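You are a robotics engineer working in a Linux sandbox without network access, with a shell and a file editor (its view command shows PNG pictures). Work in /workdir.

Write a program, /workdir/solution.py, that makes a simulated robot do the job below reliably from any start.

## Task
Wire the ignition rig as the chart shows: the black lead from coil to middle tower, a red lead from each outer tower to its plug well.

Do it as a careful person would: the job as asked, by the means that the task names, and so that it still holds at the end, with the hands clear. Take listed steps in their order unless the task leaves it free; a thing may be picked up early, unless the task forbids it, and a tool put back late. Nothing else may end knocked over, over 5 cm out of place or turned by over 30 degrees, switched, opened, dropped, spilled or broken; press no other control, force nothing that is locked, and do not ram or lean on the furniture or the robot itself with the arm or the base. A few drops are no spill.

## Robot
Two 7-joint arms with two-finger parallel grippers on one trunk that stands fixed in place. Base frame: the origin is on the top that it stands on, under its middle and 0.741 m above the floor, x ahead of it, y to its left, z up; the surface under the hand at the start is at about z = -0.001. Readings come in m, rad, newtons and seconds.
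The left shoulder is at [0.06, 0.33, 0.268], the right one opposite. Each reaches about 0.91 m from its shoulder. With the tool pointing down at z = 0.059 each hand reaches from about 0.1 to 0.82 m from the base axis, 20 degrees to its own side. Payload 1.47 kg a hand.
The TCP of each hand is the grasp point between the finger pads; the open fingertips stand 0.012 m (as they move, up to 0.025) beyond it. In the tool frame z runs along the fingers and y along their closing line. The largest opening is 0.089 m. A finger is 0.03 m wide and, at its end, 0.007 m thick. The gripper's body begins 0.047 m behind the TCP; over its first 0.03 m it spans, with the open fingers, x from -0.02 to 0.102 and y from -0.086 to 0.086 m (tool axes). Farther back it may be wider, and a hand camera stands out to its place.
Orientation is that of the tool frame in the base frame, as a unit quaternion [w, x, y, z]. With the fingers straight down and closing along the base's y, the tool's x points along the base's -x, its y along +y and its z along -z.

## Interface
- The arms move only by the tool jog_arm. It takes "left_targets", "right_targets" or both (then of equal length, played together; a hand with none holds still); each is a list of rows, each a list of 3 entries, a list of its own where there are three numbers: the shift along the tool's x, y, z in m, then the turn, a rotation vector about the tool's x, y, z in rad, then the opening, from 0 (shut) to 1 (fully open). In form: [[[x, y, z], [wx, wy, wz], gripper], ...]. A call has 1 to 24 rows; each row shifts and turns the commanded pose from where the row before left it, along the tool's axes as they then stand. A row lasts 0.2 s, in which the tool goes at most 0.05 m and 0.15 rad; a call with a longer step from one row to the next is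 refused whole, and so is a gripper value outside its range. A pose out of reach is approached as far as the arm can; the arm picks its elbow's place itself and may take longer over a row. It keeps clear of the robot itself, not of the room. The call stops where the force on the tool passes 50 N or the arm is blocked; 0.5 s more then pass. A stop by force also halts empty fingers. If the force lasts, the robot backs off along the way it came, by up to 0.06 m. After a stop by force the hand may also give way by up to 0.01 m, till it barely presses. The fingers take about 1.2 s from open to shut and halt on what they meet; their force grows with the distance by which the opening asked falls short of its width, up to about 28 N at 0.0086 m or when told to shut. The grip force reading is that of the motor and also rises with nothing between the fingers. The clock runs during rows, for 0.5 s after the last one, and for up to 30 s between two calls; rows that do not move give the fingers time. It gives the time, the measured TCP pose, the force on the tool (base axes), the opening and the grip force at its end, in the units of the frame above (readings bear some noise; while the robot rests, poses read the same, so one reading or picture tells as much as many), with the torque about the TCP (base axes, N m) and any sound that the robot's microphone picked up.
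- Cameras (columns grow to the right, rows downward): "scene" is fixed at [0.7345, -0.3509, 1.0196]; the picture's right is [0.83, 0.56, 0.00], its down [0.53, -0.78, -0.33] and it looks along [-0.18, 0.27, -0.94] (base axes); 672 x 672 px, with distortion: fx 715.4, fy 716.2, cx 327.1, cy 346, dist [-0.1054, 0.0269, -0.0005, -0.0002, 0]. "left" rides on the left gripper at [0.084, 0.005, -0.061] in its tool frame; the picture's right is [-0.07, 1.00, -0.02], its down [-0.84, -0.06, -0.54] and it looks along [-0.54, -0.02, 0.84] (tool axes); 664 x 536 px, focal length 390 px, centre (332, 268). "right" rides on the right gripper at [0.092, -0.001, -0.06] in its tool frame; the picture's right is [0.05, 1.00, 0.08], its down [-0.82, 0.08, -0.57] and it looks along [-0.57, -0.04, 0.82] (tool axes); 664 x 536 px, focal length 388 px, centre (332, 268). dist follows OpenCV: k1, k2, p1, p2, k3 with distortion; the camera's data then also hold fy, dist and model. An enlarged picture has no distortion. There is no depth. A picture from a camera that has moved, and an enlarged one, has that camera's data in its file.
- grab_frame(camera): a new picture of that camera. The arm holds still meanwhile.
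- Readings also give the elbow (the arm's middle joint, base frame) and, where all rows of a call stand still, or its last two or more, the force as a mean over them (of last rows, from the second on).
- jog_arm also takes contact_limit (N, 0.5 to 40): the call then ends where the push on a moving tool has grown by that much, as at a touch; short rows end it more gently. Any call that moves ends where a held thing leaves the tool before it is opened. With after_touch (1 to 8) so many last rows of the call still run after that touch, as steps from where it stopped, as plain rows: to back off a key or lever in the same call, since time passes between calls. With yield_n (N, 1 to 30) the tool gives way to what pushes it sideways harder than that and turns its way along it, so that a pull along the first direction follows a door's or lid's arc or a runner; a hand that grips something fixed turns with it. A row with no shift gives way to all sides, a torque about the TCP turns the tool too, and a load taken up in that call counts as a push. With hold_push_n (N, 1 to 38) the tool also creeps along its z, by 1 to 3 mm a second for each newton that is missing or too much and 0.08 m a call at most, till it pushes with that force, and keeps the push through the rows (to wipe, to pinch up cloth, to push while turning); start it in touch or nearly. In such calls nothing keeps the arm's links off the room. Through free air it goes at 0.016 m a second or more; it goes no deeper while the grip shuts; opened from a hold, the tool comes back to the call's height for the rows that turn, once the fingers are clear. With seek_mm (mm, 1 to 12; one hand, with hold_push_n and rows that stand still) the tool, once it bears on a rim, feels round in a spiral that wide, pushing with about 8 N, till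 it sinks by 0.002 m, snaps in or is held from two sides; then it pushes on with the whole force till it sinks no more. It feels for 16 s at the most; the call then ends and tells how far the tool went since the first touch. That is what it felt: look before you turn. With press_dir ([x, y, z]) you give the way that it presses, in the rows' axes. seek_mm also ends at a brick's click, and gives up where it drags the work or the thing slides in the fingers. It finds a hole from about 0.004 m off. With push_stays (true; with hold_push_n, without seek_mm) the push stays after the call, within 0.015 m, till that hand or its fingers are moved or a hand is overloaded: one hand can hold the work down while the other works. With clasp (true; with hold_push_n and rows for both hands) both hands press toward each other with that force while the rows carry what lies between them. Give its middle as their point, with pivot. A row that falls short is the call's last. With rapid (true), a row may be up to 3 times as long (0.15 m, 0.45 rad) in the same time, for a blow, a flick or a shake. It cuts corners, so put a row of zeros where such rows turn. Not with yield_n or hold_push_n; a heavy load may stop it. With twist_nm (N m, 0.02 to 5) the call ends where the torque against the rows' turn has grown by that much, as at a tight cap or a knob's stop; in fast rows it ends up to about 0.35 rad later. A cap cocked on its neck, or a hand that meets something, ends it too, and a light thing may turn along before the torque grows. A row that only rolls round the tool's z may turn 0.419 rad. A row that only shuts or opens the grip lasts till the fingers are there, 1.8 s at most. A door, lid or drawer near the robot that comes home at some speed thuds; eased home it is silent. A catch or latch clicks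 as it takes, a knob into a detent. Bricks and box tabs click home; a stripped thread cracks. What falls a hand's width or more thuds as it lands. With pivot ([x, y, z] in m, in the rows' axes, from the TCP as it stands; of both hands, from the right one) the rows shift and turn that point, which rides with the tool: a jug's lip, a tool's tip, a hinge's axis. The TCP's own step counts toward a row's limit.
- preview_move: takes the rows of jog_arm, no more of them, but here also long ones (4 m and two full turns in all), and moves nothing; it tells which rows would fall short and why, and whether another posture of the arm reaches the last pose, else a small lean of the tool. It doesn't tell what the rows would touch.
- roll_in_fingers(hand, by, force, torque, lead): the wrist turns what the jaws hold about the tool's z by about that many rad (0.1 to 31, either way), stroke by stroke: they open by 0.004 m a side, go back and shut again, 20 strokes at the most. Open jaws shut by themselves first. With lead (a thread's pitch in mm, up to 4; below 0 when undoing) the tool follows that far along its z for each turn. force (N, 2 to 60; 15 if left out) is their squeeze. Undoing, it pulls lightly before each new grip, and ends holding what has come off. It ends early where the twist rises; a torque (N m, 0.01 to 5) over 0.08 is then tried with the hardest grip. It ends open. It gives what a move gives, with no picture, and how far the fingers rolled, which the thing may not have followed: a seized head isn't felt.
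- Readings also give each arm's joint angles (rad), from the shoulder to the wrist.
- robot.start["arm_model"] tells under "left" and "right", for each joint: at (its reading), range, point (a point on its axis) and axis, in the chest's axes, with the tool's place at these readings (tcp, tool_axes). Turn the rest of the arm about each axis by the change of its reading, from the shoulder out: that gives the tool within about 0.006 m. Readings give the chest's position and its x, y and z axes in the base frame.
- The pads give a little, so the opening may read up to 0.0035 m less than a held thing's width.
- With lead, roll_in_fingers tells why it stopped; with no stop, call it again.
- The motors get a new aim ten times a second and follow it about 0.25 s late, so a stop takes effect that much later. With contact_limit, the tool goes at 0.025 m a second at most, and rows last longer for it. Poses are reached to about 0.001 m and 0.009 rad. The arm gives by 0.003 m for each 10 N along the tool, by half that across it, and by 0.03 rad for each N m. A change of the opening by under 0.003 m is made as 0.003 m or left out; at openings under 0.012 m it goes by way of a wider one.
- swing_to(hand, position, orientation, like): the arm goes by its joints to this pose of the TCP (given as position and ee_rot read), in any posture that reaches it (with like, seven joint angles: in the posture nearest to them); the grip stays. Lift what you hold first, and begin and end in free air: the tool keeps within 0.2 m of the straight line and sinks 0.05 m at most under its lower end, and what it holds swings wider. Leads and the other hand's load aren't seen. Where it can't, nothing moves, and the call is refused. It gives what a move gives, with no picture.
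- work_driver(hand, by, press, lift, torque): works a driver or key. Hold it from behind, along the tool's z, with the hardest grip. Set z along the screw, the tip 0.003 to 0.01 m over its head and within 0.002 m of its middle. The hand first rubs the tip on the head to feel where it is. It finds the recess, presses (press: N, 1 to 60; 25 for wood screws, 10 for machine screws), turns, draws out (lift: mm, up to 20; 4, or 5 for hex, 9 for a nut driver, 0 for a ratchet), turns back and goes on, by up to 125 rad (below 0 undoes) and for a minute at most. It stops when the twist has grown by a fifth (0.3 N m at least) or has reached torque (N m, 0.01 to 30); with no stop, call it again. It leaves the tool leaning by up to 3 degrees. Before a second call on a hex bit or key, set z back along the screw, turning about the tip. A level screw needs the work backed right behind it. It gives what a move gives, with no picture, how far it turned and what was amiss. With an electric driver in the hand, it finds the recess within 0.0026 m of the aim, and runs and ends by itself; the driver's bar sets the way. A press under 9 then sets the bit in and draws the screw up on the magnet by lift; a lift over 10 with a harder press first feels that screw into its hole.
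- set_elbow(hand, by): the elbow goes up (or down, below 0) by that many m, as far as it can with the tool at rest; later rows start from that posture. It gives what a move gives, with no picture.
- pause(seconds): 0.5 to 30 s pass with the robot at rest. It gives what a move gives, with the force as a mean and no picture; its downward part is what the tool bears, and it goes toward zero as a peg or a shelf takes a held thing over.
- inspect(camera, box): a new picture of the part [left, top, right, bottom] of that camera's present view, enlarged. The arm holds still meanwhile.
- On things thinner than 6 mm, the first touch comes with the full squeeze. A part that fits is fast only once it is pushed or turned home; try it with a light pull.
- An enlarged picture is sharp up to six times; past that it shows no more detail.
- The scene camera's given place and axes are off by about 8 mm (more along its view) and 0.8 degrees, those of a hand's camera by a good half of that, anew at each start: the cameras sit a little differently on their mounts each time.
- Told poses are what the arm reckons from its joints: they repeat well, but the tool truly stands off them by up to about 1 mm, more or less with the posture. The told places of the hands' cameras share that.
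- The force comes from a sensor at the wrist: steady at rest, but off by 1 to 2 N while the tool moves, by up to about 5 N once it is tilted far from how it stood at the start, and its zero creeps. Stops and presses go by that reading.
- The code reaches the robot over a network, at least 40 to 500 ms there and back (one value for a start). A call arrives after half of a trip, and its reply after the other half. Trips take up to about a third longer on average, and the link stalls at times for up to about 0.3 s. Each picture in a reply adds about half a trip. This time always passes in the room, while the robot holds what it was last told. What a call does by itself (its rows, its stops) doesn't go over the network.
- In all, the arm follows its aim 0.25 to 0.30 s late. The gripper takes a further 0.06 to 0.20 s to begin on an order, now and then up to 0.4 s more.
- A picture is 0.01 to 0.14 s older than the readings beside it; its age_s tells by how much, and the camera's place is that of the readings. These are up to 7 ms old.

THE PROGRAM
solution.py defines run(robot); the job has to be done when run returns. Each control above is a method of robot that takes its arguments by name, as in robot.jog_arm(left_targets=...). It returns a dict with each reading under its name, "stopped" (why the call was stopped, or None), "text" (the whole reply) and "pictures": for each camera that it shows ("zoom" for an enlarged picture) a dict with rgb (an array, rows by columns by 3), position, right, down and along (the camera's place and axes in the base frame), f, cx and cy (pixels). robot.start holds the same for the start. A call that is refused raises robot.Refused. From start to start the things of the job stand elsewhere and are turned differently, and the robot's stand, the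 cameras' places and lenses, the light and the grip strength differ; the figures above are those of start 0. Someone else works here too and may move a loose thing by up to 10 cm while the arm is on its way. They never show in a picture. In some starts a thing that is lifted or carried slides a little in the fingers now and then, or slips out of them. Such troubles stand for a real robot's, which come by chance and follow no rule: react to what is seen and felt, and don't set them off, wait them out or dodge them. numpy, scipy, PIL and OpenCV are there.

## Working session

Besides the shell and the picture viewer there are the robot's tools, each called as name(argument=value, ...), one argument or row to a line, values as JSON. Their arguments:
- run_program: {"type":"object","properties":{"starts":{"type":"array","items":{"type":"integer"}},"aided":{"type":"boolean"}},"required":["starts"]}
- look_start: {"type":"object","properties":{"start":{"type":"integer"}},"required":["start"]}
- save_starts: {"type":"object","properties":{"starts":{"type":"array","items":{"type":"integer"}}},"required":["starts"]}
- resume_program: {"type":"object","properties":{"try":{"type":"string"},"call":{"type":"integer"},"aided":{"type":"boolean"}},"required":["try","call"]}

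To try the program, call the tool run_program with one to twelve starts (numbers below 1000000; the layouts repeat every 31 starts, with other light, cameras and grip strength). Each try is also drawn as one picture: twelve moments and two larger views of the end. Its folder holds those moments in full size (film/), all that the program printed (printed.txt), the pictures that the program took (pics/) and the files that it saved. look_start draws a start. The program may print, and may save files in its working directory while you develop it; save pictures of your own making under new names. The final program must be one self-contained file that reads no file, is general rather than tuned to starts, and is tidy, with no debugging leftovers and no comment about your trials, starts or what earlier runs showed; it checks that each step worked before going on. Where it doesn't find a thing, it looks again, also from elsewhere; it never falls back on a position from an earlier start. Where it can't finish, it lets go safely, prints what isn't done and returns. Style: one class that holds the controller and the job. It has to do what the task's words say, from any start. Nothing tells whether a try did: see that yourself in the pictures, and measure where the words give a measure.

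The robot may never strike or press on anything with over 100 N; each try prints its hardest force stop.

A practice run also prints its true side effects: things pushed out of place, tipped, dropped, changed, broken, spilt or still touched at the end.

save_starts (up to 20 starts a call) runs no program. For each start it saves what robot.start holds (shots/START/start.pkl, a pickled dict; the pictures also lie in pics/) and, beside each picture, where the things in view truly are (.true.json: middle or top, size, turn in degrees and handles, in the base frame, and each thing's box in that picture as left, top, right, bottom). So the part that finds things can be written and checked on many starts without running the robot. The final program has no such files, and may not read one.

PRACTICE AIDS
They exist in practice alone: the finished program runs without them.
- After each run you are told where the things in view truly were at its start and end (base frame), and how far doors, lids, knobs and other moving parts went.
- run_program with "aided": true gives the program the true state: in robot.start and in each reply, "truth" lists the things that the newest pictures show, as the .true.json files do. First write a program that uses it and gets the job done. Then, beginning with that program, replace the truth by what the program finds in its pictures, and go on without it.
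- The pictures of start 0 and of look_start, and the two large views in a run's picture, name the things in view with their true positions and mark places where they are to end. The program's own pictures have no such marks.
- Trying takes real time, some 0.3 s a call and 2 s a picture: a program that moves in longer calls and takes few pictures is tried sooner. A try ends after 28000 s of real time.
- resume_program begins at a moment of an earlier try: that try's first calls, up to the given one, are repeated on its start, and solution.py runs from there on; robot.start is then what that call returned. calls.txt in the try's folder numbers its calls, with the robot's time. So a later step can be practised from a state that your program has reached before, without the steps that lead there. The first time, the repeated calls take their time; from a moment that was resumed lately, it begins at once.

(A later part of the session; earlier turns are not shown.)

```bash
cd /workdir && cat src/30_rig.py src/35_chart.py src/40_boots.py
```

```text
    # ---------------------------------------------------------------- finding the rig

    def spot_rig(self, views):
        """Place the rig roughly, where a red disc lies on a blue plate in the views laid flat."""
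        cell = 0.005
        x, y = np.meshgrid(np.arange(0, 1.1, cell), np.arange(-0.8, 0.8, cell))
        plate_plane, cap_plane = (np.dstack([x, y, np.full_like(x, z)]) for z in (0.012, 0.075))
        blue = red = 0
        for view in views:
            r, g, b = cv2.split(np.log(cv2.GaussianBlur(np.float32(view.rgb), (0, 0), 1.2) + 8))
            blue += self.sample(np.clip((b - r - 0.05) / 0.5, 0, 1), self.project(view, plate_plane)[0])
            red += self.sample(np.clip((r - g - abs(g - b) - 0.1) / 0.4, 0, 1),
                               self.project(view, cap_plane)[0])

        def contrast(image, inside, outside):
            kernel = np.float32(inside / inside.sum() - outside / outside.sum())
            return np.maximum(cv2.filter2D(image, -1, kernel, borderType=cv2.BORDER_CONSTANT), 0)

        around = np.dstack(np.meshgrid(*[np.arange(-70, 71) * cell] * 2, [0.0]))
        from_cap, cap_x = length(around), SOCKETS["middle"][0]
        cap = contrast(red, from_cap < 0.044, (from_cap > 0.055) & (from_cap < 0.075))
        best = -1.0
        for yaw in np.radians(np.arange(0, 360, 2)):
            along, across, _ = np.moveaxis(around @ turn(yaw * UP) + [cap_x, 0, 0], -1, 0)
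            plate, cover = (np.maximum(abs(along - a) - half_x, abs(across) - half_y)
                            for a, half_x, half_y, _ in RIG_BOXES)
            score = cap * contrast(blue, (plate < 0) & (cover > 0) & (from_cap > 0.047),
                                   (plate > 0) & (plate < 0.03))
            if score.max() > best:
                best, self.rig_axes = score.max(), turn(yaw * UP)
                middle = np.array([x.flat[score.argmax()], y.flat[score.argmax()], 0.0])
                self.rig_origin = middle - cap_x * self.rig_axes[:, 0]

    def find_holes(self, view, wells):
        """Pixels of what looks like a plug well's dark hole, or like a tower's bright rim."""
        cell, half = 0.0004, 18
        x, y = np.meshgrid(np.arange(-0.26, 0.26, cell), np.arange(-0.09, 0.09, cell))
        plane = self.from_rig(np.dstack([x, y, np.full_like(x, SOCKETS["1" if wells else "A"][2])]))
        pixels = np.float32(self.project(view, plane)[0])
        flat = cv2.GaussianBlur(self.sample(np.float32(view.rgb[..., 1]), pixels), (0, 0), 0.8)
        radius = np.hypot(*np.mgrid[-half:half + 1, -half:half + 1]) * cell
        pattern = (radius > 0.0037) & (wells | (radius < 0.0047))
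        match = cv2.matchTemplate(flat, cv2.GaussianBlur(np.float32(pattern), (0, 0), 1.3),
                                  cv2.TM_CCOEFF_NORMED)
        match = np.pad(match, half)
        holes = []
        for row, col in np.argwhere((match > 0.5) & (match == cv2.dilate(match, np.ones((25, 25))))):
            weight = np.maximum(match[row - 2:row + 3, col - 2:col + 3] - 0.85 * match[row, col], 0)
            holes.append(np.tensordot(weight, pixels[row - 2:row + 3, col - 2:col + 3]) / weight.sum())
        holes = np.reshape(holes, (-1, 2))
        return holes[self.in_picture(view, holes, 12)]

    def match_sockets(self, view):
        """Name the holes in a view by fitting the rig's whole pattern to them."""
        steps = np.arange(-0.04, 0.041, 0.004)
        trials = np.array([*itertools.product(steps, steps, steps[4:-4:2], np.arange(-0.1, 0.101, 0.02))])
        points = np.array([*SOCKETS.values()]) @ turn(trials[:, 3:] * UP) + trials[:, None, :3]
        pixels, depth = self.project(view, self.from_rig(points))
        holes = {wells: self.find_holes(view, wells) for wells in (False, True)}
        gaps = np.stack([self.cloud_distance(holes[name.isdigit()], pixels[:, k], 100.0)
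                         for k, name in enumerate(SOCKETS)], 1) * depth / view.focal[0]
        best = (np.minimum(gaps, 0.006) ** 2).sum(1).argmin()
        return {name: min(holes[name.isdigit()], key=lambda hole: length(hole - pixels[best, k]))
                for k, name in enumerate(SOCKETS) if gaps[best, k] < 0.0045}

    def calibrate(self):
        """Fit the rig's place and the hand camera's seat to the sockets, seen from five sides."""
        self.mount_error.pop(self.hand, None)
        sightings = []

        def residuals(x):
            return np.concatenate([x[4:] * np.repeat([100, 60], 3)] + [
                self.project(self.corrected(view, x[4:]), x[:3] + turn(x[3] * UP) @ SOCKETS[name])[0]
                - pixel for view, name, pixel in sightings])

        for eye in [(0, 0, 0.30), (0.14, 0, 0.22), (0, 0.15, 0.21), (-0.15, 0, 0.21), (0, -0.15, 0.21)]:
            target = self.from_rig((0.02, 0.0, 0.08))
            view = self.look(target, target + eye)
            found = self.match_sockets(view) if view else {}
            if len(found) >= 6:
                sightings += [(view, name, pixel) for name, pixel in found.items()]
                guess = np.r_[self.rig_origin, bearing(self.rig_axes[:, 0]), np.zeros(6)]
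                fit = least_squares(residuals, guess, loss="soft_l1", x_scale=0.01)
                self.rig_origin, self.rig_axes = fit.x[:3], turn(fit.x[3] * UP)
                if self.hand not in self.grey:
                    self.take_grey(view)
        if len(sightings) < 24 or np.median(np.abs(fit.fun)) > 1.0:
            return False
        self.mount_error[self.hand] = fit.x[4:]
        return True

    def find_rig(self):
        """Find the rig and take the arm on its side for the work; the other one is parked."""
        views = [self.as_view(picture) for picture in self.robot.start["pictures"].values()]
        for reach in (0.45, 0.6, 0.3):
            self.spot_rig(views)
            self.hand, worker = HANDS if self.rig_origin[1] < 0 else HANDS[::-1]
            self.park()
            self.hand = worker
            self.set_grip(OPEN)
            if (self.wiring or self.read_chart()) and self.calibrate():
                return
            self.park()
            views = []
            for self.hand, side in zip(HANDS, (0.25, -0.25)):
                views.append(self.look(np.array([reach + 0.1, side, 0.0]), np.array([reach, side, 0.5])))
                self.park()
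            views.append(self.as_view(self.call("grab_frame", camera="scene")["pictures"]["scene"]))
            views = [view for view in views if view]
        raise RuntimeError("the rig was not found" if self.wiring else "the chart could not be read")

    def follow_rig(self):
        """Take the rig's frame along if the survey shows the edges of its plate elsewhere."""
        _, half_x, half_y, top = RIG_BOXES[0]
        outward = np.repeat(level(np.arange(4) * np.pi / 2), 40, axis=0)
        along = np.cross(UP, outward) * np.tile(np.linspace(-0.9, 0.9, 40), 4)[:, None]
        rim = (outward + along) * [half_x, half_y, 0]
        known = np.r_[self.rig_origin, bearing(self.rig_axes[:, 0])]
        self.spot_rig(self.views)
        best = [known, np.r_[self.rig_origin[:2], known[2], bearing(self.rig_axes[:, 0])]] * 200
        for gap in (0.008, 0.004, 0.002, 0.001, 0.001):
            trials = self.random.normal(best, gap * np.array([0.5, 0.5, 0, 2.5]), (400, 4))
            contrast = np.zeros(len(trials))
            for view, way in itertools.product(self.views, (-1, 1)):
                is_far = ((self.to_rig(view.origin) - rim) * outward).sum(1, keepdims=True) < 0
                points = (rim + top * is_far * UP + way * gap * outward) @ turn(-trials[:, 3:] * UP)
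                pixels = self.project(view, points + trials[:, None, :3])[0]
                contrast += way * self.sample(view.smooth, pixels)[..., 0].sum(1)
            best = trials[contrast.argmax()]
        if length((best - known)[:2]) + 0.2 * abs(wrapped(best[3] - known[3])) < 0.006:
            best = known
        self.rig_origin, self.rig_axes = best[:3], turn(best[3] * UP)

    # ---------------------------------------------------------------- the chart

    @staticmethod
    def on_chart(marks, middle, yaw):
        """Where marks on the sheet are, for one or many places of its disc and turns of its stand."""
        return marks @ SHEET_AXES @ turn(np.multiply.outer(-yaw, UP)) + middle[..., None, :]

    def spot_chart(self, view):
        """The place and turn at which the chart's print fits a view, or None; arms keep clear of it."""
        green = cv2.GaussianBlur(np.log(np.float32(view.rgb[..., 1]) + 20), (0, 0), 1.5)
        ink = cv2.morphologyEx(green, cv2.MORPH_BLACKHAT, np.ones((121, 121)))
        ink = np.dstack([ink, self.past_fingers(view)])
        low, high = [0, 0, 0.13, -4], [*green.shape[::-1], 0.16, 4]  # the disc's pixel and height; yaw
        trials = self.random.uniform(low, high, (80000, 4))
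        for spread, kept in [(8, 400), (5, 100), (3, 30), (2, 10), (1, 8), (0.6, 6), (0.3, 6), (0, 1)]:
            marks = self.random.uniform(*SHEET, (150 + 2000000 // len(trials), 2))
            wanted = sum(dark * (length(excess(abs(marks - (u, v)), (half_u, half_v))) <= radius)
                         for u, v, half_u, half_v, radius, dark in CHART_PRINT)
            rays = self.rays(view, trials[:, :2])
            middles = view.origin + rays * (trials[:, 2:3] - view.origin[2]) / np.minimum(rays[:, 2:], -0.2)
            match = []
            for batch in np.array_split(np.arange(len(trials)), 20):
                points = self.on_chart(marks, middles[batch], trials[batch, 3])
                seen, clear = np.moveaxis(self.sample(ink, self.project(view, points)[0]), -1, 0)
                seen -= np.average(seen, 1, clear + 1e-6)[:, None]
                match += [*unit(seen * clear) @ unit(wanted - wanted.mean())]
            trials = np.repeat(trials[np.argsort(match)[-kept:]], 30, axis=0)
            trials = self.random.normal(trials, spread * np.array([1, 1, 0.002, 0.015])).clip(low, high)
        if max(match) < 0.56:
            return None
        stand = middles[np.argmax(match)], trials[0, 3]
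        sheet = self.on_chart(np.array([*itertools.product(*np.linspace(*SHEET, 14).T)]), *stand)
        self.chart = np.linspace(sheet, sheet * [1, 1, 0], 6).reshape(-1, 3)
        return stand

    def match_figures(self, view, stand):
        """How like each figure in the chart's red line is to each well's number in its drawing."""
        def patch(mark, cell):
            points = self.on_chart(mark + cell * np.mgrid[-36:37, -34:35].T, *stand)
            return self.sample(np.float32(view.rgb[..., 1]), self.project(view, points)[0])

        def cropped(image):
            ink = cv2.GaussianBlur(excess(0.7 * np.median(image), image), (0, 0), 10)
            col, row = cv2.minMaxLoc(ink[17:-17, 12:-12])[3]
            return image[row:row + 35, col:col + 25]

        numbers = [cropped(patch(mark, 0.00062)) for mark in WELL_NUMBERS]
        return np.array([[cv2.matchTemplate(patch(mark, 0.0005), number, cv2.TM_CCOEFF_NORMED).max()
                          for number in numbers] for mark in RED_FIGURES])

    def read_chart(self):
        """Find the chart, and read from close by which well belongs to each outer tower."""
        around = self.from_rig((0.0, 0.38, 0.1))
        for yaw in np.radians([0, -90, 90, -20, 20, 180, -45, 45, 0]) + bearing(self.rig_axes[:, 0]):
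            ahead = level(yaw + np.pi / 2)
            view = self.look(around + 0.15 * ahead, around - 0.3 * ahead + 0.4 * UP, level(yaw))
            stand = view and self.spot_chart(view)
            if stand:
                middle = self.on_chart(np.array(WELL_NUMBERS + RED_FIGURES), *stand)[2:].mean(0)
                view = self.look(middle, middle + 0.32 * (UP - level(stand[1] + np.pi / 2)), level(stand[1]))
                stand = view and self.spot_chart(view)
            if stand:
                match = self.match_figures(view, stand)
                if len(set(match.argmax(1))) == 4 and match.max(1).min() > 0.6:
                    wells = dict(zip("ABCD", map(str, match.argmax(1) + 1)))
                    self.wiring = [("black", "coil", "middle")]
                    self.wiring += [("red", tower, wells[tower]) for tower in "DABC"]  # far side first
                    return True
        return False

    # ---------------------------------------------------------------- finding boots

    def take_grey(self, view):
        board = self.from_rig([*itertools.product(np.linspace(-0.3, 0.3, 60), (-0.072, 0.08, 0.11), [0])])
        pixels = self.project(view, board)[0]
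        self.grey[self.hand] = np.median(self.sample(view.rgb, pixels[self.in_picture(view, pixels)]), 0)

    def add_tints(self, view):
        """Give a fresh view its maps of how red, black and brassy it is, and where it can see."""
        view.smooth = cv2.GaussianBlur(np.float32(view.rgb * (160 / self.grey[self.hand])), (0, 0), 0.7)
        r, g, b = cv2.split(np.log(view.smooth + 10))
        red = r - g - 0.6 * excess(g, b)
        black = np.log(190) - np.max([r, g, b], axis=0) - 2 * excess(abs(r - b), 0.12)
        brass = g - b - excess(r - g, 0.5)
        view.tints = np.float32(np.dstack([red, black, brass, self.past_fingers(view)])).clip(0)
        return view

    def open_views(self, views, point):
        """The views that show a point, with neither the rig nor a finger in the way."""
        steps = np.arange(0.016, 0.16, 0.008)[:, None]
        return [view for view in views if self.sample(view.tints, self.project(view, point)[0])[3] > 0.99
                and self.rig_distance(point + steps * unit(view.origin - point)).min() > 0]

    @staticmethod
    def outline(view, face, axis):
        """Points on a boot's outline as seen in a view, their outward directions and weights."""
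        toward = unit(view.origin - face)
        side = unit(np.cross(axis, toward))
        facing = np.sum(axis * toward, axis=-1, keepdims=True)
        frame = np.stack([axis, side, -np.sign(facing) * np.cross(side, axis)], axis=-2)
        broadside = np.sqrt(excess(1, facing ** 2))
        covered = ON_PIN & (OUTLINE[:, 0] * broadside < -facing * BARREL_RADIUS)
        covered |= AT_PIN_FOOT & (OUTLINE[:, 2] * facing > 0)
        weight = ~covered * np.clip(2.5 * broadside - 0.7, 0.05, 1)
        return face[..., None, :] + OUTLINE[:, :3] @ frame, OUTLINE[:, 3:5] @ frame[..., :2, :], weight

    def likeness(self, views, colour, faces, axes, gap):
        """How well boots in these poses stand out in the views: their bodies, and their pins."""
        sums = weights = 0
        for view in views:
            points, outward, weight = self.outline(view, faces, axes)
            inner, outer = (self.sample(view.tints, self.project(view, points + way * gap * outward)[0])
                            for way in (-1, 1))
            step = inner - outer
            step = np.where(ON_PIN, step[..., 2] / 0.35, step[..., COLOURS.index(colour)] / 0.5)
            weight = weight * (inner[..., 3] * outer[..., 3] > 0.99)
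            sums += weight * np.tanh(step)
            weights += weight
        return np.array([sums[:, part].sum(1) / (weights[:, part].sum(1) + 3) for part in (~ON_PIN, ON_PIN)])

    def match_boot(self, views, colour, faces, axes, gaps=(0.003, 0.0025, 0.002, 0.0015, 0.0015)):
        """The best of these poses, bettered by drawing new ones round the best few."""
        for gap in gaps:
            body, pin = self.likeness(views, colour, faces, axes, gap)
            best = np.argsort(-2 * body - pin)[:12]
            boot = Record(colour=colour, face=faces[best[0]], axis=axes[best[0]],
                          body=body[best[0]], pin=pin[best[0]], tied=None, crook=np.inf, urgency=0)
            elite = np.hstack([faces, axes])[best]
            drawn = elite[0] + self.random.normal(0, 0.3, (200, len(best))) @ (elite - elite.mean(0))
            drawn[0] = elite[0]
            faces, axes = drawn[:, :3], unit(drawn[:, 3:])
        return boot

    def find_edges(self, view, colour, face, axis, reach):
        """For each point of the outline the nearest strong edge, and a weighted normal to it."""
        points, outward, weight = self.outline(view, face, axis)
        pixels, depth = self.project(view, points)
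        normals = unit(self.project(view, points + 0.001 * outward)[0] - pixels)
        span = max(reach * view.focal[0] / depth.mean(), 2.0)
        offsets = np.linspace(-1, 1, 41)
        lines = pixels[:, None] + span * offsets[:, None] * normals[:, None]
        inner, outer = (lines + way * max(0.8, span / 8) * normals[:, None] for way in (-1, 1))
        step = self.sample(view.tints, inner) - self.sample(view.tints, outer)
        step = np.where(ON_PIN[:, None], step[..., 2], step[..., COLOURS.index(colour)])
        strength = length(self.sample(view.smooth, inner) - self.sample(view.smooth, outer))
        strength *= (1 - 0.4 * offsets ** 2) * np.clip(0.4 + 20 * step, 0.2, 1)
        peak = excess(strength, 0.7 * strength.max(1, keepdims=True)) + 1e-9
        peak *= abs(offsets - offsets[strength.argmax(1), None]) < 0.4
        edges = (peak[..., None] * lines).sum(1) / peak.sum(1, keepdims=True)
        clear = self.sample(view.tints, lines)[..., 3].min(1) > 0.99
        weight = weight * clear * np.tanh(strength.max(1) / 12) * np.where(AT_PIN_TIP, 0.2, 0.5)
        return edges, normals / (0.2 * span), weight

    @staticmethod
    def posed(boot, change):
        return boot.face + change[..., :3], unit(boot.axis + change[..., 3:])

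    def refine_boot(self, views, boot, freedom, guess=0.0, reaches=(0.002, 0.001, 0.0005, 0.0003)):
        """Fit the outline to the edges. Each row of freedom is a likely shift and tilt of the boot."""
        def residuals(x):
            parts = [x]
            for view, (edges, normals, weight) in zip(views, found):
                pixels = self.project(view, self.outline(view, *self.posed(boot, x @ freedom))[0])[0]
                off = ((pixels - edges) * normals).sum(1)
                parts.append(weight * off / np.sqrt(1 + off ** 2 / 4))
            return np.concatenate(parts)

        x = guess + np.zeros(len(freedom))
        face, axis = self.posed(boot, x @ freedom)
        for reach in reaches:
            found = [self.find_edges(view, boot.colour, face, axis, reach) for view in views]
            x = least_squares(residuals, x, method="lm", ftol=1e-4).x
            face, axis = self.posed(boot, x @ freedom)
        body, pin = self.likeness(views, boot.colour, face[None], axis[None], 0.0015)[:, 0]
        return Record(**{**vars(boot), "face": face, "axis": axis, "body": body, "pin": pin})

    def thick_spots(self, views, colour):
        """Places off the rig where the views agree on something of a barrel's colour and girth."""
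        cells = np.mgrid[-0.48:0.48:0.004, -0.28:0.40:0.004, 0.0005:0.19:0.004].reshape(3, -1).T
        cells, girths = self.from_rig(cells), np.array([3, 4, 5, 6, 8, 10, 13])
        votes = seen = 0
        for view in views:
            tint = view.tints[..., COLOURS.index(colour)]
            cores = np.array([cv2.dilate(cv2.erode(tint, disc(girth)), disc(girth // 3))
                              - cv2.morphologyEx(tint, cv2.MORPH_OPEN, disc(3 * girth)) for girth in girths])
            pixels, depth = self.project(view, cells)
            clear = self.sample(view.tints[..., 3], pixels) > 0.99
            col, row = (pixels * clear[:, None]).round().astype(int).T
            scale = np.searchsorted(girths[1:], 0.0058 * view.focal[0] / depth)
            votes += clear * np.clip(cores[scale, row, col] / 0.5, 0, 1)
            seen += clear
        score = votes / np.maximum(seen + 0.5, 2.5)
        cells, score = cells[score > 0.4], score[score > 0.4]
        score *= self.rig_distance(cells) > 0.005
        spots = []
        while len(spots) < 30 and score.any():
            spots.append(cells[score.argmax()])
            score *= length(cells - spots[-1]) > 0.016
        return spots

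    def find_boots(self, views, colour):
        """The boots of a colour that are in no socket, the plainest first."""
        axes = np.repeat(all_round(250), 4, axis=0)
        ahead = np.tile([0.006, 0.012, 0.018, 0.024], 250)[:, None]
        found, boots = [], []
        for spot in self.thick_spots(views, colour):
            open_views = self.open_views(views, spot)
            if len(open_views) > 1:
                faces = spot + ahead * axes + self.random.normal(0, 0.001, axes.shape)
                boot = self.match_boot(open_views, colour, faces, axes)
                if boot.body > 0.35:
                    found.append(self.refine_boot(open_views, boot, ANY_WAY))
        for boot in sorted(found, key=lambda boot: -2 * boot.body - boot.pin):
            middle = self.middle(boot)
            to_others = np.reshape([self.middle(other) - middle for other in boots], (-1, 3))
            seen_alone = sum((length(np.cross(unit(view.origin - middle), to_others)) > 0.012).all()
                             for view in self.open_views(views, middle))
            if boot.body > 0.3 and seen_alone > 1 and self.rig_distance(middle) > 0.004:
                boots.append(boot)
        return boots

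    @staticmethod
    def is_plain(boot):
        return boot.pin > 0.15 and 2 * boot.body + boot.pin > 1.5

    @staticmethod
    def middle(boot):
        return boot.face - BARREL_LENGTH / 2 * boot.axis

    def gauge(self, grip, colour):
        """Measure how the boot sits between the fingers."""
        place, axes = self.pose()
        held = axes @ grip.axes
        meant = Record(colour=colour, face=place + axes @ grip.face, axis=held[:, 2])
        view = self.add_tints(self.picture(meant.face - 0.008 * meant.axis, 0.075))
        view.tints[..., 3] = 1
        freedom = np.hstack([IN_FINGERS[:, :3] @ held.T, IN_FINGERS[:, 3:] @ held.T])
        guess = np.zeros(len(freedom))
        for gap, spread in ((0.0015, 1.0), (0.0006, 0.4), (0.0003, 0.2)):
            drawn = self.random.normal(guess, spread, (1500, len(guess)))
            likeness = self.likeness([view], colour, *self.posed(meant, drawn @ freedom), gap)
            guess = drawn[(70 * likeness.sum(0) - length(drawn) ** 2).argmax()]
        boot = self.refine_boot([view], meant, freedom, guess, (0.0007, 0.0004, 0.0003))
        tilted = turn(turn_between(meant.axis, boot.axis)) @ held
        return Record(face=axes.T @ (boot.face - place), axes=axes.T @ tilted, body=boot.body, pin=boot.pin)
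```

```bash
cd /workdir && cat src/50_leads.py src/60_plan.py
```

```text
    # ---------------------------------------------------------------- telling the leads apart

    def survey(self, eyes, target=None):
        """Add views from these places in the rig's frame: of a point there, or of the whole board."""
        for x, y, z in self.random.normal(eyes, 0.008):
            aim = (0.3 * x, 0.05 + 0.2 * y, 0.08) if target is None else target
            view = self.look(self.from_rig(aim), self.from_rig((x, y, z)), self.rig_axes[:, 0])
            if view:
                self.views.append(self.add_tints(view))

    def look_round(self, boot):
        target = self.to_rig(boot.face)
        sides = bearing(boot.axis @ self.rig_axes) + np.arange(4) * np.pi / 2
        self.survey(target + 0.22 * (level(sides) + UP), target)

    def shows(self, boot):
        return any(self.likeness([view], boot.colour, boot.face[None], boot.axis[None], 0.002)[0, 0] > 0.22
                   for view in self.views)

    def take_stock(self):
        """Look the board over afresh: the rig may have moved, and a boot may have come out."""
        self.views = []
        self.survey(SURVEYS[0])
        if len(self.views) < 3:
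            self.survey(SURVEYS[1])
        if len(self.views) < 3:
            raise RuntimeError("the hand's camera could not be brought over the board")
        self.follow_rig()
        for name in list(self.plugged):
            if not self.shows(self.seated(name)):
                self.look_round(self.seated(name))
            if not self.shows(self.seated(name)):
                del self.plugged[name]
                self.arches.pop(name, None)

    def seek_ends(self, colour, tied):
        """Look for the boots that may be plugged next, from more places if there is doubt."""
        for eyes in ([], SURVEYS[1]):
            self.survey(eyes)
            ends, sure = self.free_ends(self.find_boots(self.views, colour), colour, tied)
            if ends and not self.is_plain(ends[0]):
                self.look_round(ends[0])
                ends, sure = self.free_ends(self.find_boots(self.views, colour), colour, tied)
            if sure:
                break
        return ends

    def seated(self, name):
        return Record(colour=self.plugged[name], face=self.socket(name), axis=-UP)

    @staticmethod
    def arch(first, second):
        """Points along the bow in which a cable stands between two boots."""
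        t = np.linspace(0, 1, 36)[:, None]
        handle = np.linspace(0.02, 0.4, 40)[:, None, None]
        a, b = (boot.face - BOOT_LENGTH * boot.axis for boot in (first, second))
        bows = (a + (b - a) * t ** 2 * (3 - 2 * t)
                - 3 * handle * t * (1 - t) * ((1 - t) * first.axis + t * second.axis))
        return bows[abs(length(np.diff(bows, axis=1)).sum(1) - CABLE_LENGTH[first.colour]).argmin()]

    def trace(self, first, last):
        """Follow the cable from one boot to another through the views: how well it shows, and its path."""
        start, goal = (boot.face - BOOT_LENGTH * boot.axis for boot in (first, last))
        step, channel = CABLE_LENGTH[first.colour] / 52, COLOURS.index(first.colour)
        maps = [(cv2.GaussianBlur(view.tints[..., channel].clip(0.3, 0.8), (0, 0), 1.5) - 0.65)
                * view.tints[..., 3] for view in self.views]
        paths, ways, scores = start[None, None], -first.axis[None], np.zeros(1)
        for left in step * np.arange(52)[::-1]:
            parents = np.repeat(np.arange(len(paths)), 3000 // len(paths))
            bends = np.cross(self.random.normal(0, 0.17, (len(parents), 3)), ways[parents])
            ways = unit(ways[parents] + bends)
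            points = paths[parents, -1] + step * ways
            seen = [self.sample(image, self.project(view, points)[0]) for view, image in zip(self.views, maps)]
            scores = scores[parents] + 5 * np.mean(seen, axis=0) - 2 * length(bends) ** 2
            straight = min(0.3 * left, 0.03)
            short = excess(length(goal - points - straight * (last.axis + ways)), left - 2 * straight)
            order = np.argsort(250 * short - scores)
            cells = np.round(points[order] / 0.003) @ [1, 1e3, 1e6]
            kept = order[np.sort(np.unique(cells, return_index=True)[1])[:300]]
            paths, ways, scores = np.hstack([paths[parents[kept]], points[kept, None]]), ways[kept], scores[kept]
        return scores[0] - 250 * short[kept[0]], paths[0]

    @staticmethod
    def pair_up(boots, span):
        """Give each boot its likeliest other end, and note how crooked that lead would lie."""
        def crook(pair):
            a, b = pair
            line = a.face - b.face
            return abs(length(line) - span) / 0.1 + length(a.axis - unit(line)) + length(b.axis + unit(line))

        for boot in boots:
            boot.other_end, boot.crook = boot.face - span * unit(boot.axis * [1, 1, 0]), np.inf
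        for a, b in sorted(itertools.combinations(boots, 2), key=crook):
            if a.crook == b.crook == np.inf:
                a.other_end, b.other_end = b.face, a.face
                a.crook = b.crook = crook((a, b))

    def free_ends(self, boots, colour, tied):
        """The end of the lead in socket tied, or else the ends of the loose leads; and whether that is sure."""
        count = (2 if colour == "black" else 8) - list(self.plugged.values()).count(colour)
        plain = [boot for boot in boots if self.is_plain(boot)][:count]
        self.pair_up(plain or boots, CABLE_LENGTH[colour] + 2 * BOOT_LENGTH - 0.007)
        if not tied:
            self.loose = np.reshape([boot.face for boot in plain], (-1, 3))
            for boot in plain:  # a lead that lies astray is taken first, so that the rest can be told apart
                in_socket = min(length(boot.face - self.socket(name)) for name in SOCKETS) < PIN_LENGTH
                boot.urgency = 4 * (boot.crook > 0.9) + 12 * in_socket
            return plain or boots[:1], bool(plain)
        best, ends = 55.0, []
        for boot in boots:
            score, path = self.trace(boot, self.seated(tied))
            moved = self.cloud_distance(self.loose, boot.face[None], 0.01)[0]
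            score += 8 * (2 * boot.body + boot.pin) + 20 * min(boot.crook, 1.5) + 1000 * moved
            if score > best:
                best, ends, self.arches[tied] = score, [boot], path
                boot.tied, boot.other_end = tied, self.socket(tied)
        return ends, any(self.is_plain(end) and (len(plain) == count or end.axis[2] < -0.3) for end in ends)

    def lies_flat(self, boot):
        return 0.003 < self.to_rig(self.middle(boot))[2] < BARREL_RADIUS + 0.003 and abs(boot.axis[2]) < 0.12

    def confirm(self, boot):
        """The boot as a close look shows it, with the leads that lie round it; None if it is gone.

        Only its depth along the line of sight is still taken from the survey."""
        def matched(views, around, freedom, **options):
            poses = self.posed(around, self.random.normal(size=(900, 6)) @ freedom)
            return self.match_boot(views, boot.colour, *poses, **options)

        def as_deep_as(other):
            face, axis = self.posed(seen, np.r_[other.face - seen.face, other.axis - seen.axis] @ in_depth)
            return Record(**{**vars(boot), "face": face, "axis": axis})

        view = self.add_tints(self.picture(self.middle(boot), 0.11))
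        seen = matched([view], boot, 0.6 * ANY_WAY)
        if 2 * seen.body + seen.pin < 1.0:
            return None
        sight = unit(seen.face - view.origin)
        in_depth = np.kron(np.eye(2), np.outer(sight, sight))
        views = [view] + self.open_views(self.views, self.middle(boot))
        near = matched(views, as_deep_as(boot), ANY_WAY @ in_depth, gaps=(0.002,))
        near, freedom = as_deep_as(self.refine_boot(views, near, ANY_WAY)), ANY_WAY - ANY_WAY @ in_depth
        if self.lies_flat(near):
            near.face += sight * (BARREL_RADIUS - self.to_rig(near.face)[2]) / sight[2]
            near.axis, freedom = unit(near.axis * [1, 1, 0]), ANY_WAY[[0, 1, 3, 4]]
        near = self.refine_boot([view], near, freedom)
        near.litter = self.litter(view, near)
        return near

    def litter(self, view, boot):
        """Points round a boot at which a view shows a red lead lying on the board."""
        floor = self.middle(boot) + np.mgrid[-0.05:0.05:0.002, -0.05:0.05:0.002, 0:1].reshape(3, -1).T
        floor[:, 2] = self.rig_origin[2] + 1.5 * CABLE_RADIUS
        beside = abs((floor - view.origin) @ unit(np.cross(boot.axis, boot.face - view.origin))) > 0.011
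        return floor[beside & (self.sample(view.tints, self.project(view, floor)[0])[:, 0] > 0.5)]

    # ---------------------------------------------------------------- planning

    @staticmethod
    def grip(lean, depth, ahead):
        """A held boot in the tool frame: its face, and its axes (toward the hand, across, pin)."""
        axes = turn(np.multiply.outer(np.pi / 2 - lean, [0, 1, 0]))
        toward, pin = axes[..., 0], axes[..., 2]
        beside_tower = excess(FINGER_WIDTH * np.sin(lean), depth + 0.007)
        ahead = np.maximum(ahead, 0.003 - beside_tower / np.tan(lean))
        face = (toward * (toward @ FINGER_CORNER + depth)[..., None]
                + pin * (pin @ abs(FINGER_CORNER) + ahead)[..., None])
        x, _, z = np.moveaxis(face - np.multiply.outer(np.linspace(0, BARREL_LENGTH), pin), -1, 0)
        between_pads = np.mean((abs(x) < abs(FINGER_CORNER[0])) & (z < FINGER_CORNER[2]), axis=0)
        return Record(face=face, axes=axes, cost=6 * (1 - between_pads) ** 2 + 500 * excess(0.007, depth))

    @staticmethod
    def tool_pose(grip, face, axes):
        """The tool's pose that gives a held boot this face and these axes."""
        tool = axes @ np.swapaxes(grip.axes, -1, -2)
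        return face - (tool @ grip.face[..., None])[..., 0], tool

    @staticmethod
    def upright(side):
        """The axes of a boot that is held pin down with the hand at this bearing from it."""
        return turn(np.multiply.outer(side, UP)) @ np.diag([1.0, -1.0, -1.0])

    def shoulder(self):
        return self.forward(self.reading("joint angles")[None])[2][0, 1]

    def pose_cost(self, place, axes, own=None):
        """The cost of a pose at a boot, with the way in along the fingers and the arm's reach."""
        x, y, z = np.einsum("...i,...ij->j...", self.shoulder() - place, axes)
        to_wrist = np.hypot(np.hypot(x, y) - 0.076, z + 0.247)
        return (self.hand_crowding(place, axes, own) + 40 * excess(abs(to_wrist - 0.41), 0.18)
                + self.hand_crowding(place - 0.5 * STAND_OFF * axes[..., 2], axes, own) / 2
                + self.hand_crowding(place - STAND_OFF * axes[..., 2], axes, own) / 2)

    def side_cost(self, side):
        """Once a red lead stands, the hand keeps to the side of the rig on which the leads lie."""
        return 20.0 * ("red" in self.plugged.values()) * ((level(side) @ self.rig_axes)[..., 1] < 0.35)

    def brushing(self, boot, points, radii):
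        """The cost of balls that come near a tied boot's cable: a touch would move the boot."""
        cable = self.arches[boot.tied][5:] if boot.tied else []
        return 120 * excess(0.015, self.cloud_distance(cable, points, 0.09) - radii).max(-1)

    def take_cost(self, boot, place, axes):
        return self.pose_cost(place, axes) + sum(
            self.brushing(boot, *self.hand_balls(place - back * axes[..., 2], axes))
            for back in np.linspace(0, STAND_OFF, 3))

    def crossing_cost(self, lead, faces):
        """A red boot may cross the rig only where it passes neither through nor round the black loop."""
        x, y, _ = np.moveaxis(self.to_rig(np.linspace(faces[:, :-1], faces[:, 1:], 4)), -1, 0)
        inside = np.minimum(excess(x, SOCKETS["A"][0]), excess(0.02, abs(y)))
        return 1500 * inside.max((0, 2)) * (lead.colour == "red")

    def cable_cost(self, lead, end, faces, swing, side):
        """What carries do to a lead: a cost, and where its other end is at each step."""
        spans = CABLE_LENGTH[lead.colour] + 2 * BOOT_LENGTH - 0.12 * swing
        if lead.tied:
            gaps = faces - end[:, None]
            cost = (100 * excess(length(gaps), spans - 0.05) + 10 * excess(0.1, length(gaps[..., :2]))).sum(1)
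            return cost, faces - gaps
        ends = []
        for face, span, swung in zip(faces.transpose(1, 0, 2), spans.T, swing.T):
            gap = (face - end) * [1, 1, 0]
            most = np.sqrt(np.maximum(span ** 2 - (face - end)[:, 2] ** 2, 0.1 ** 2))
            kept = np.clip(length(gap), np.minimum(0.17 + 0.45 * excess(0.7, swung), most), most)
            end = end + gap - unit(gap) * kept[:, None]
            ends.append(end)
        cost = 15 * excess(length(gap), 0.24) + 30 * excess(faces[..., 2].max(1), 0.17)
        # The short lead's end leaves the board, and may go round with the hand.
        for landing in [end, faces[:, -1] - 0.2 * level(side)][:2 if lead.colour == "black" else 1]:
            x, y, _ = self.to_rig(landing).T
            cost += (25 * excess(0.15, y) + 15 * excess(abs(x), 0.18)
                     + 15 * excess(abs(length((landing - self.shoulder())[:, :2]) - 0.53), 0.13))
        return cost, np.stack(ends, 1)

    def drafts(self, choices, count):
        """Random plans, each a row of numbers, round the grips that suit both ends of the carry."""
        rolls = np.radians(np.r_[np.arange(-180, 180, 15), -6, 6])
        sides = np.radians(np.arange(0, 360, 15)) + bearing(self.rig_axes[:, 0])
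        grips = self.grip(*GRIPS.T[..., None])
        put = {name: self.pose_cost(*self.tool_pose(grips, self.socket(name), self.upright(sides)), boot.tied)
               for boot, name in choices}
        costs = []
        for boot, name in choices:
            held = turn(turn_between(-UP, boot.axis)) @ self.upright(bearing(boot.axis) + rolls)
            take = self.take_cost(boot, *self.tool_pose(grips, boot.face, held)) + grips.cost
            costs.append(take[:, :, None] + put[name][:, None] + self.side_cost(sides) - boot.urgency)
        odds = np.exp((np.min(costs) - np.ravel(costs)) / 1.5)
        drafts = []
        for drawn in self.random.choice(len(odds), count, p=odds / odds.sum()):
            which, grip, roll, side = np.unravel_index(drawn, np.shape(costs))
            boot, goal = choices[which][0], self.socket(choices[which][1])
            haul, rise = self.random.uniform([-0.14, 0.045], [0.0 if boot.tied else 0.16, 0.1])
            first = boot.face + haul * unit(boot.face - boot.other_end) + self.random.normal(0, 0.02, 3)
            ways = np.array([first, (first + goal) / 2 + self.random.normal(0, 0.06, 3)])
            ways[:, 2] = max(goal[2] + rise, boot.face[2] + 0.025)
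            turned = np.sort(self.random.uniform(0, [1.5, 1.2], (2, 2)), axis=0)
            drafts.append([which, *GRIPS[grip], rolls[roll], sides[side], rise,
                           *np.hstack([ways, turned]).flat, *self.random.uniform(SEED_LOW, SEED_HIGH)])
        return np.array(drafts)

    def unfold(self, choices, drafts, refused):
        """The poses and postures that drafts stand for, and their costs."""
        drafts = np.clip(drafts, DRAFT[:, 0], DRAFT[:, 1])
        lead, (roll, side, rise) = choices[0][0], drafts[:, 4:7].T
        which = drafts[:, 0].astype(int)
        face, axis, end, goal = np.stack([(boot.face, boot.axis, boot.other_end, self.socket(name))
                                          for boot, name in choices], 1)[:, which]
        keys = np.zeros((len(drafts), 7, 5))
        keys[:, :2, :3] = np.stack([face, face + 0.025 * UP], 1)
        keys[:, 2:4], keys[:, 4:, 3:] = drafts[:, 7:17].reshape(-1, 2, 5), 1
        keys[:, 4:, :3] = np.stack([goal + 0.04 * level(side) + np.outer(rise, UP), goal + HOVER * UP, goal], 1)
        faces, (swing, share) = ROUTE_STEPS @ keys[..., :3], (ROUTE_STEPS @ keys[..., 3:]).transpose(2, 0, 1)
        cost, ends = self.cable_cost(lead, end, faces, swing, side)
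        cost -= np.array([boot.urgency for boot, _ in choices])[which]
        cable = np.unwrap(bearing(ends - faces))

        # The hand spins about the boot the way that never takes it across the boot's own cable.
        first = (bearing(axis) + roll - cable[:, 0]) % (2 * np.pi)
        swept = cable - cable[:, :1]
        spin = share * ((side - cable[:, -1]) % (2 * np.pi) - first + swept[:, -1])[:, None]
        cost += 5 * excess(abs(first[:, None] + spin - swept - np.pi).max(1), 1.6) ** 2
        cost += 0.08 * (spin - 2 * swept)[:, -1] ** 2
        held = (turn(spin[..., None] * UP) @ turn((1 - swing[..., None]) * turn_between(-UP, axis)[:, None])
                @ self.upright(bearing(axis) + roll)[:, None])
        grip = self.grip(*drafts[:, 1:4].T[..., None])
        places, axes = self.tool_pose(grip, faces, held)
        body = faces[:, 3:-3, None] + held[:, 3:-3, None, :, 2] * np.linspace(0.008, -0.1, 7)[:, None]
        strides = length(np.diff([faces, places - 0.2 * axes[..., 2], places + 0.1 * axes[..., 0]], axis=2))
        cost += (grip.cost[:, 0] + self.side_cost(side) + (strides + 100 * excess(strides, 0.065)).sum((0, 2))
                 + self.take_cost(lead, places[:, 0], axes[:, 0]) + self.crossing_cost(lead, faces)
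                 + self.pose_cost(places[:, -1] - 0.002 * UP, axes[:, -1], lead.tied)
                 + self.hand_crowding(places[:, 2:-3], axes[:, 2:-3], lead.tied, 0.015).max(1)
                 + self.hand_crowding(places[:, -3:-1], axes[:, -3:-1], lead.tied).max(1)
                 + self.crowding(body, BARREL_RADIUS, 0.015, lead.tied).max(1))

        ready, miss = self.solve(drafts[:, 17:], places[:, 0] - STAND_OFF * axes[:, 0, :, 2], axes[:, 0], 16)
        drafts[:, 17:] = ready
        postures, misses = self.track(ready, places, axes)
        flat = postures.reshape(-1, 7)
        toil = (self.strain(flat) + self.crowding(*self.arm_balls(flat), 0.04, lead.tied)).reshape(misses.shape)
        cost += (toil.max(1) + toil[:, -1] + 6 * excess(abs(np.diff(postures, axis=1)).max((1, 2)), 0.45)
                 + 3 * self.brushing(lead, *self.arm_balls(postures[:, 0]))
                 + 300 * np.sqrt(excess(np.maximum(miss, misses.max(1)), 0.001)))
        for other in refused:
            cost += 10 * (abs(postures - other.postures).max((1, 2)) < 0.7)
        return Record(draft=drafts, cost=cost, places=places, axes=axes, ready=ready, postures=postures,
                      side=side, landing=ends[:, -1])

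    def plan(self, choices, refused=()):
        """The best way to do one of the (boot, socket) choices, unlike those that the arm refused.

        The best of many random drafts are varied, and fewer of them kept from round to round."""
        plans = self.unfold(choices, self.drafts(choices, 1000), refused)
        drafts, costs = plans.draft, plans.cost
        for kept in (80, 80, 60, 40, 40, 24, 24, 12, 12, 12, 6, 6, 6, 3, 3, 3):
            drafts = drafts[np.argsort(costs)[:kept], None]
            shape = (kept, 240 // kept, len(DRAFT))
            change = DRAFT[:, 2] * self.random.normal(size=shape) * (self.random.random(shape) < 0.25)
            change[:, 0] = 0
            plans = self.unfold(choices, (drafts + change).reshape(240, -1), refused)
            best = plans.cost.reshape(kept, -1).argmin(1) + shape[1] * np.arange(kept)
            drafts, costs = plans.draft[best], plans.cost[best]
        plan = Record(**{key: value[plans.cost.argmin()] for key, value in vars(plans).items()})
        plan.boot, plan.socket = choices[int(plan.draft[0])]
        plan.grip = self.grip(*plan.draft[1:4])
        return plan
```

```bash
cd /workdir && cat dev/harness.py dev/mk.py dev/run_full.py dev/say.sh dev/tags.py; ls runs | tail -20; ls runs/018_start15
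```

```text
# ======================= development harness =======================
import pickle, time
class Dev(IgnitionJob):
    def __init__(self, robot):
        self.log=[]; self.t0=time.time(); self.tag='start'; self.ncall=0; self.out=open('say.txt','w')
        pickle.dump(dict(robot.start),open('start.pkl','wb'))
        super().__init__(robot)
    def say(self,*a):
        print(f"[{self.ncall} t={self.now['t']:.0f} r={time.time()-self.t0:.0f} c={time.process_time():.0f}]",*a,file=self.out,flush=True)
    def call(self, control, **k):
        try: o=super().call(control,**k)
        except self.robot.Refused as e:
            self.say('REFUSED',control,e); raise
        self.ncall+=1
        if hasattr(self,'pg'):
            g,goal,F=self.pg; p,R=self.pose(); F=self.reading('contact_force')-F
            W=R@g.axes; self.trace.append('%.1f,%.1f,%.1f:%.0f,%.0f,%.0f'%(*((p+R@g.face-goal)*[1e3,1e3,0]@W)[:2],(p+R@g.face-goal)[2]*1e3,*(F*[1,1,0]@W)[:2],F[2]))
        if o.get('stopped') or o.get('heard') not in(None,'snap'): self.say(control,'STOP' if o.get('stopped') else '',str(o.get('stopped'))[:110],'| heard',o.get('heard'),'F',self.reading('contact_force'),'at',self.rr(self.pose()[0]))
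        if control=='swing_to' and np.abs(self.reading('joint angles')-k['like']).max()>.35: self.say('SWING DIFFERS',np.round(k['like'],2),self.reading('joint angles'))
        for name,p in (o.get('pictures') or {}).items():
            self.log.append(dict(call=self.ncall,tag=self.tag,name=name,cam=k.get('camera'),pic={a:b for a,b in p.items() if a!='rgb'},truth=o.get('truth'),pose=self.pose(),q=self.reading('joint angles'),width=float(self.reading('grip_width')),state=self.state()))
        return o
    def note(self,kind,**k): self.log.append(dict(kind=kind,call=self.ncall,pose=self.pose(),q=self.reading('joint angles'),width=float(self.reading('grip_width')),state=self.state(),**k))
    def mm(self,v): return np.round(np.asarray(v)*1000,1).tolist()
    def rr(self,v): return np.round(self.to_rig(v)*1000).astype(int).tolist()
    def state(self):
        return pickle.dumps({k:v for k,v in vars(self).items() if k not in('robot','now','log','t0','tag','ncall','out','views')})
    def dump(self):
        pickle.dump(self.log,open('log.pkl','wb'))
    def scene(self,P=None,size=.6):
        tag,self.tag=self.tag,'scene'
        v=self.as_view(self.robot.start['pictures']['scene']); H,W=v.rgb.shape[:2]
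        q,d=self.project(v,self.from_rig((0,.05,.12)) if P is None else P); r=min(size/2*v.focal[0]/d,H/2-1,W/2-1); q=np.clip(q,r,np.array([W,H])-r)
        o=self.call('inspect',camera='scene',box=[int(x) for x in(q[0]-r,q[1]-r,q[0]+r,q[1]+r)]); self.tag=tag; return o
    def calibrate(self):
        self.tag='calib'; ok=super().calibrate()
        self.say('calib',ok,self.hand,self.mm(self.rig_origin),round(np.degrees(bearing(self.rig_axes[:,0])),2),self.mm(self.mount_error.get(self.hand,0)))
        t=[x for l in self.log for x in (l.get('truth') or []) if x['name']=='ignition rig']
        if t: self.say('  rig err',self.mm(self.rig_origin-[*t[0]['centre'][:2],t[0]['foot_top_z'][0]]))
        return ok
    def spot_chart(self,view):
        s=super().spot_chart(view); self.say('chart',s and (self.rr(s[0]),round(float(s[1]),2))); return s
    def match_figures(self,*a):
        m=super().match_figures(*a); self.say(m.argmax(1)+1,m.max(1).round(2)); return m
    def read_chart(self):
        self.tag='chart'; return super().read_chart()
    def follow_rig(self):
        o=self.rig_origin; super().follow_rig()
        if length(o-self.rig_origin)>1e-6: self.say('RIG MOVED',self.mm(self.rig_origin-o))
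    def look_round(self,boot):
        self.say('LOOK ROUND',boot.colour,self.rr(boot.face)); return super().look_round(boot)
    def take_stock(self):
        n=set(self.plugged); super().take_stock()
        if n!=set(self.plugged): self.say('CAME OUT',n-set(self.plugged))
    def true_boot(self,P):
        t=[x for x in self.now.get('truth') or [] if 'boot' in x['name']]
        return min(t,key=lambda x:length(x['centre']-P)) if t else None
    def plan(self,choices,refused=()):
        self.note('plan',choices=choices); p=super().plan(choices,refused); r=self.rr
        self.say('PLAN',p.socket,r(p.boot.face),'c%.1f'%p.cost,'g%.0f/%.1f/%.0f'%(np.degrees(p.draft[1]),*p.draft[2:4]*1e3),'r%.0f'%np.degrees(p.draft[4]),'side%.0f'%np.degrees(wrapped(p.side-bearing(self.rig_axes[:,0]))),'' if p.boot.tied else r(p.landing)[:2])
        return p
    def can_follow(self,poses):
        ok=super().can_follow(poses)
        if not ok or self.ncall<45: self.say('preview',ok,self.now['text'][:200])
        return ok
    def press(self,grip,goal):
        p,R=self.pose(); at=np.round((p+R@grip.face-goal)@R@grip.axes*1e3,1).tolist(); self.trace=[]; self.pg=(grip,goal,self.reading('contact_force')); r=super().press(grip,goal); t=self.trace; del self.trace,self.pg
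        self.say('press',r[0],at,'%.1f'%(r[1]*1e3),*(t if not r[0] else [len(t),t[0],t[-3] if len(t)>2 else ''])); return r

    def shove(self,*a):
        s=super().shove(*a)
        if length(s)>1e-4: self.say('shove',self.mm(s@self.rig_axes))
        return s
    def pick(self,plan,boot):
        self.tag='pick'; self.note('pick',plan=plan,boot=boot); ok=super().pick(plan,boot); w=self.reading('grip_width')
        (ok and .0155<w<.0175) or self.say('odd width' if ok else 'PICK FAILED',w); self.tag='picked'; self.picture(); return ok
    def carry(self,plan):
        self.tag='carry'; ok=super().carry(plan); ok or self.say('CARRY FAILED',self.reading('grip_width'),'dq %.2f'%abs(self.reading('joint angles')-plan.postures[-2]).max()); return ok
    def plug(self,plan):
        self.tag='plug'; self.note('plug',plan=plan); ok=super().plug(plan); p,R=self.pose()
        self.say('PLUGGED' if ok else 'PLUG FAILED',plan.socket); return ok
    def survey(self,*a):
        self.tag='survey'; return super().survey(*a)
    def free_ends(self,boots,colour,tied):
        B,sure=super().free_ends(boots,colour,tied); self.dump()
        self.say('free',colour,tied,len(B),'' if sure else 'UNSURE',*[(self.rr(self.middle(b)),'t%d'%np.degrees(np.arccos(-b.axis[2])),'%.2f/%.2f'%(b.body,b.pin)) for b in B if tied or not self.lies_flat(b)],'TRUE',[(x['name'][0],self.rr(np.array(x['centre'])),x['tilt']) for x in self.now.get('truth') or [] if 'boot' in x['name'] and 2<x['tilt']<87])
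        return B,sure
    def confirm(self,boot):
        self.tag='confirm'; self.note('confirm',boot=boot); b=super().confirm(boot); t=self.true_boot(boot.face); self.tag='pick'
        self.say('confirm',b and ('moved',self.mm(self.middle(b)-self.middle(boot)),'%.2f/%.2f'%(b.body,b.pin),'t%d'%np.degrees(np.arccos(-b.axis[2]))),t and ('err',self.mm(self.middle(b or boot)-t['centre']),t['tilt'])); return b
    def gauge(self,grip,colour):
        self.tag='gauge'; g=super().gauge(grip,colour); p,R=self.pose(); t=self.true_boot(p); self.tag='plug'
        self.say('gauge',g and (self.mm((g.face-grip.face)@grip.axes),'%.0fdeg %.2f/%.2f'%(np.degrees((g.axes[:,2]@grip.axes)[0]),g.body,g.pin)),t and g and ('err',self.mm((g.face-.012*g.axes[:,2]-R.T@(t['centre']-p))@grip.axes),'tilt',t['tilt'])); return g
    def let_go(self,*a,**k):
        r=super().let_go(*a,**k); self.scene(); return r
"""mk.py script [run call]: build solution.py, optionally with the state of an earlier run at a call"""
import sys,glob,pickle,base64,zlib,numpy as np
out=''.join(open(f).read() for f in sorted(glob.glob('/workdir/src/*.py')))+open('/workdir/dev/harness.py').read()
if len(sys.argv)>2:
    run,call=sys.argv[2],int(sys.argv[3])
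    L=[l for l in pickle.load(open(f'/workdir/runs/{run}/log.pkl','rb')) if l['call']<=call]
    st=pickle.load(open(f'/workdir/runs/{run}/start.pkl','rb'))
    pics={k:{**p,'rgb':np.zeros_like(p['rgb'])} for k,p in st['pictures'].items()}
    plans=[l['plan'] for l in L if 'plan' in l]
    out+='\nSAVED=%r\n'%base64.b64encode(zlib.compress(pickle.dumps((L[-1]['state'],pics,plans[-1] if plans else None,call))))
    out+='''
def restore(cls,robot):
    import base64,zlib
    state,pics,plan,call=pickle.loads(zlib.decompress(base64.b64decode(SAVED)))
    robot.start['pictures']=pics
    j=cls(robot); vars(j).update(pickle.loads(state)); j.ncall=call
    return j,plan
'''
out+=open('/workdir/dev/'+sys.argv[1]).read()
open('/workdir/solution.py','w').write(out)
def run(robot):
    j=Dev(robot)
    try: j.work()
    finally: j.dump()
#!/bin/bash
# say.sh run [width]
sed -e 's/stopped in row \([0-9]*\) ([a-z]* hand): /r\1 /' -e 's/the force on the tool changed by as much as was asked[^|]*/touch /' -e 's/it sank and bears again[^|]*/sank /' -e 's/; the commanded[^|]*/ /' -e 's/ r=[0-9]* c=[0-9]*//' -e 's/jog_arm STOP //' -e 's/| heard None//' -e "s/'//g" -e 's/, /,/g' /workdir/runs/$1/say.txt | cut -c1-${2:-200}
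"""tags.py cols scale run:tag[:i,j,..] ..."""
from off import *
n=int(sys.argv[1]); sc=float(sys.argv[2]); ims=[]
for a in sys.argv[3:]:
    r,tag,*sel=a.split(':'); L=[l for l in log_of(r) if 'pic' in l]
    L=[l for l in L if l['tag']==tag] if not tag[0].isdigit() else [l for l in L if str(l['call']) in tag.split(',')]
    if sel: L=[L[int(i)] for i in sel[0].split(',') if int(i)<len(L)]
    for l in L:
        im=cv2.resize(cv2.imread(l['file'])[...,::-1],None,fx=sc,fy=sc,interpolation=cv2.INTER_AREA if sc<1 else cv2.INTER_CUBIC)
        cv2.putText(im,f"{r} {l['call']}",(3,14),0,.45,(0,255,0),1); ims.append(im)
common.grid(ims,n,'/workdir/view/m.png')
016_start19
016_start20
016_start21
016_start5
016_start6
016_start7
016_start8
017_start13
018_start11
018_start13
018_start14
018_start15
018_start16
018_start18
018_start22
018_start23
018_start25
018_start27
018_start28
018_start7
calls.txt
film
film.png
log.pkl
pics
printed.txt
say.txt
solution.py
start.pkl
```

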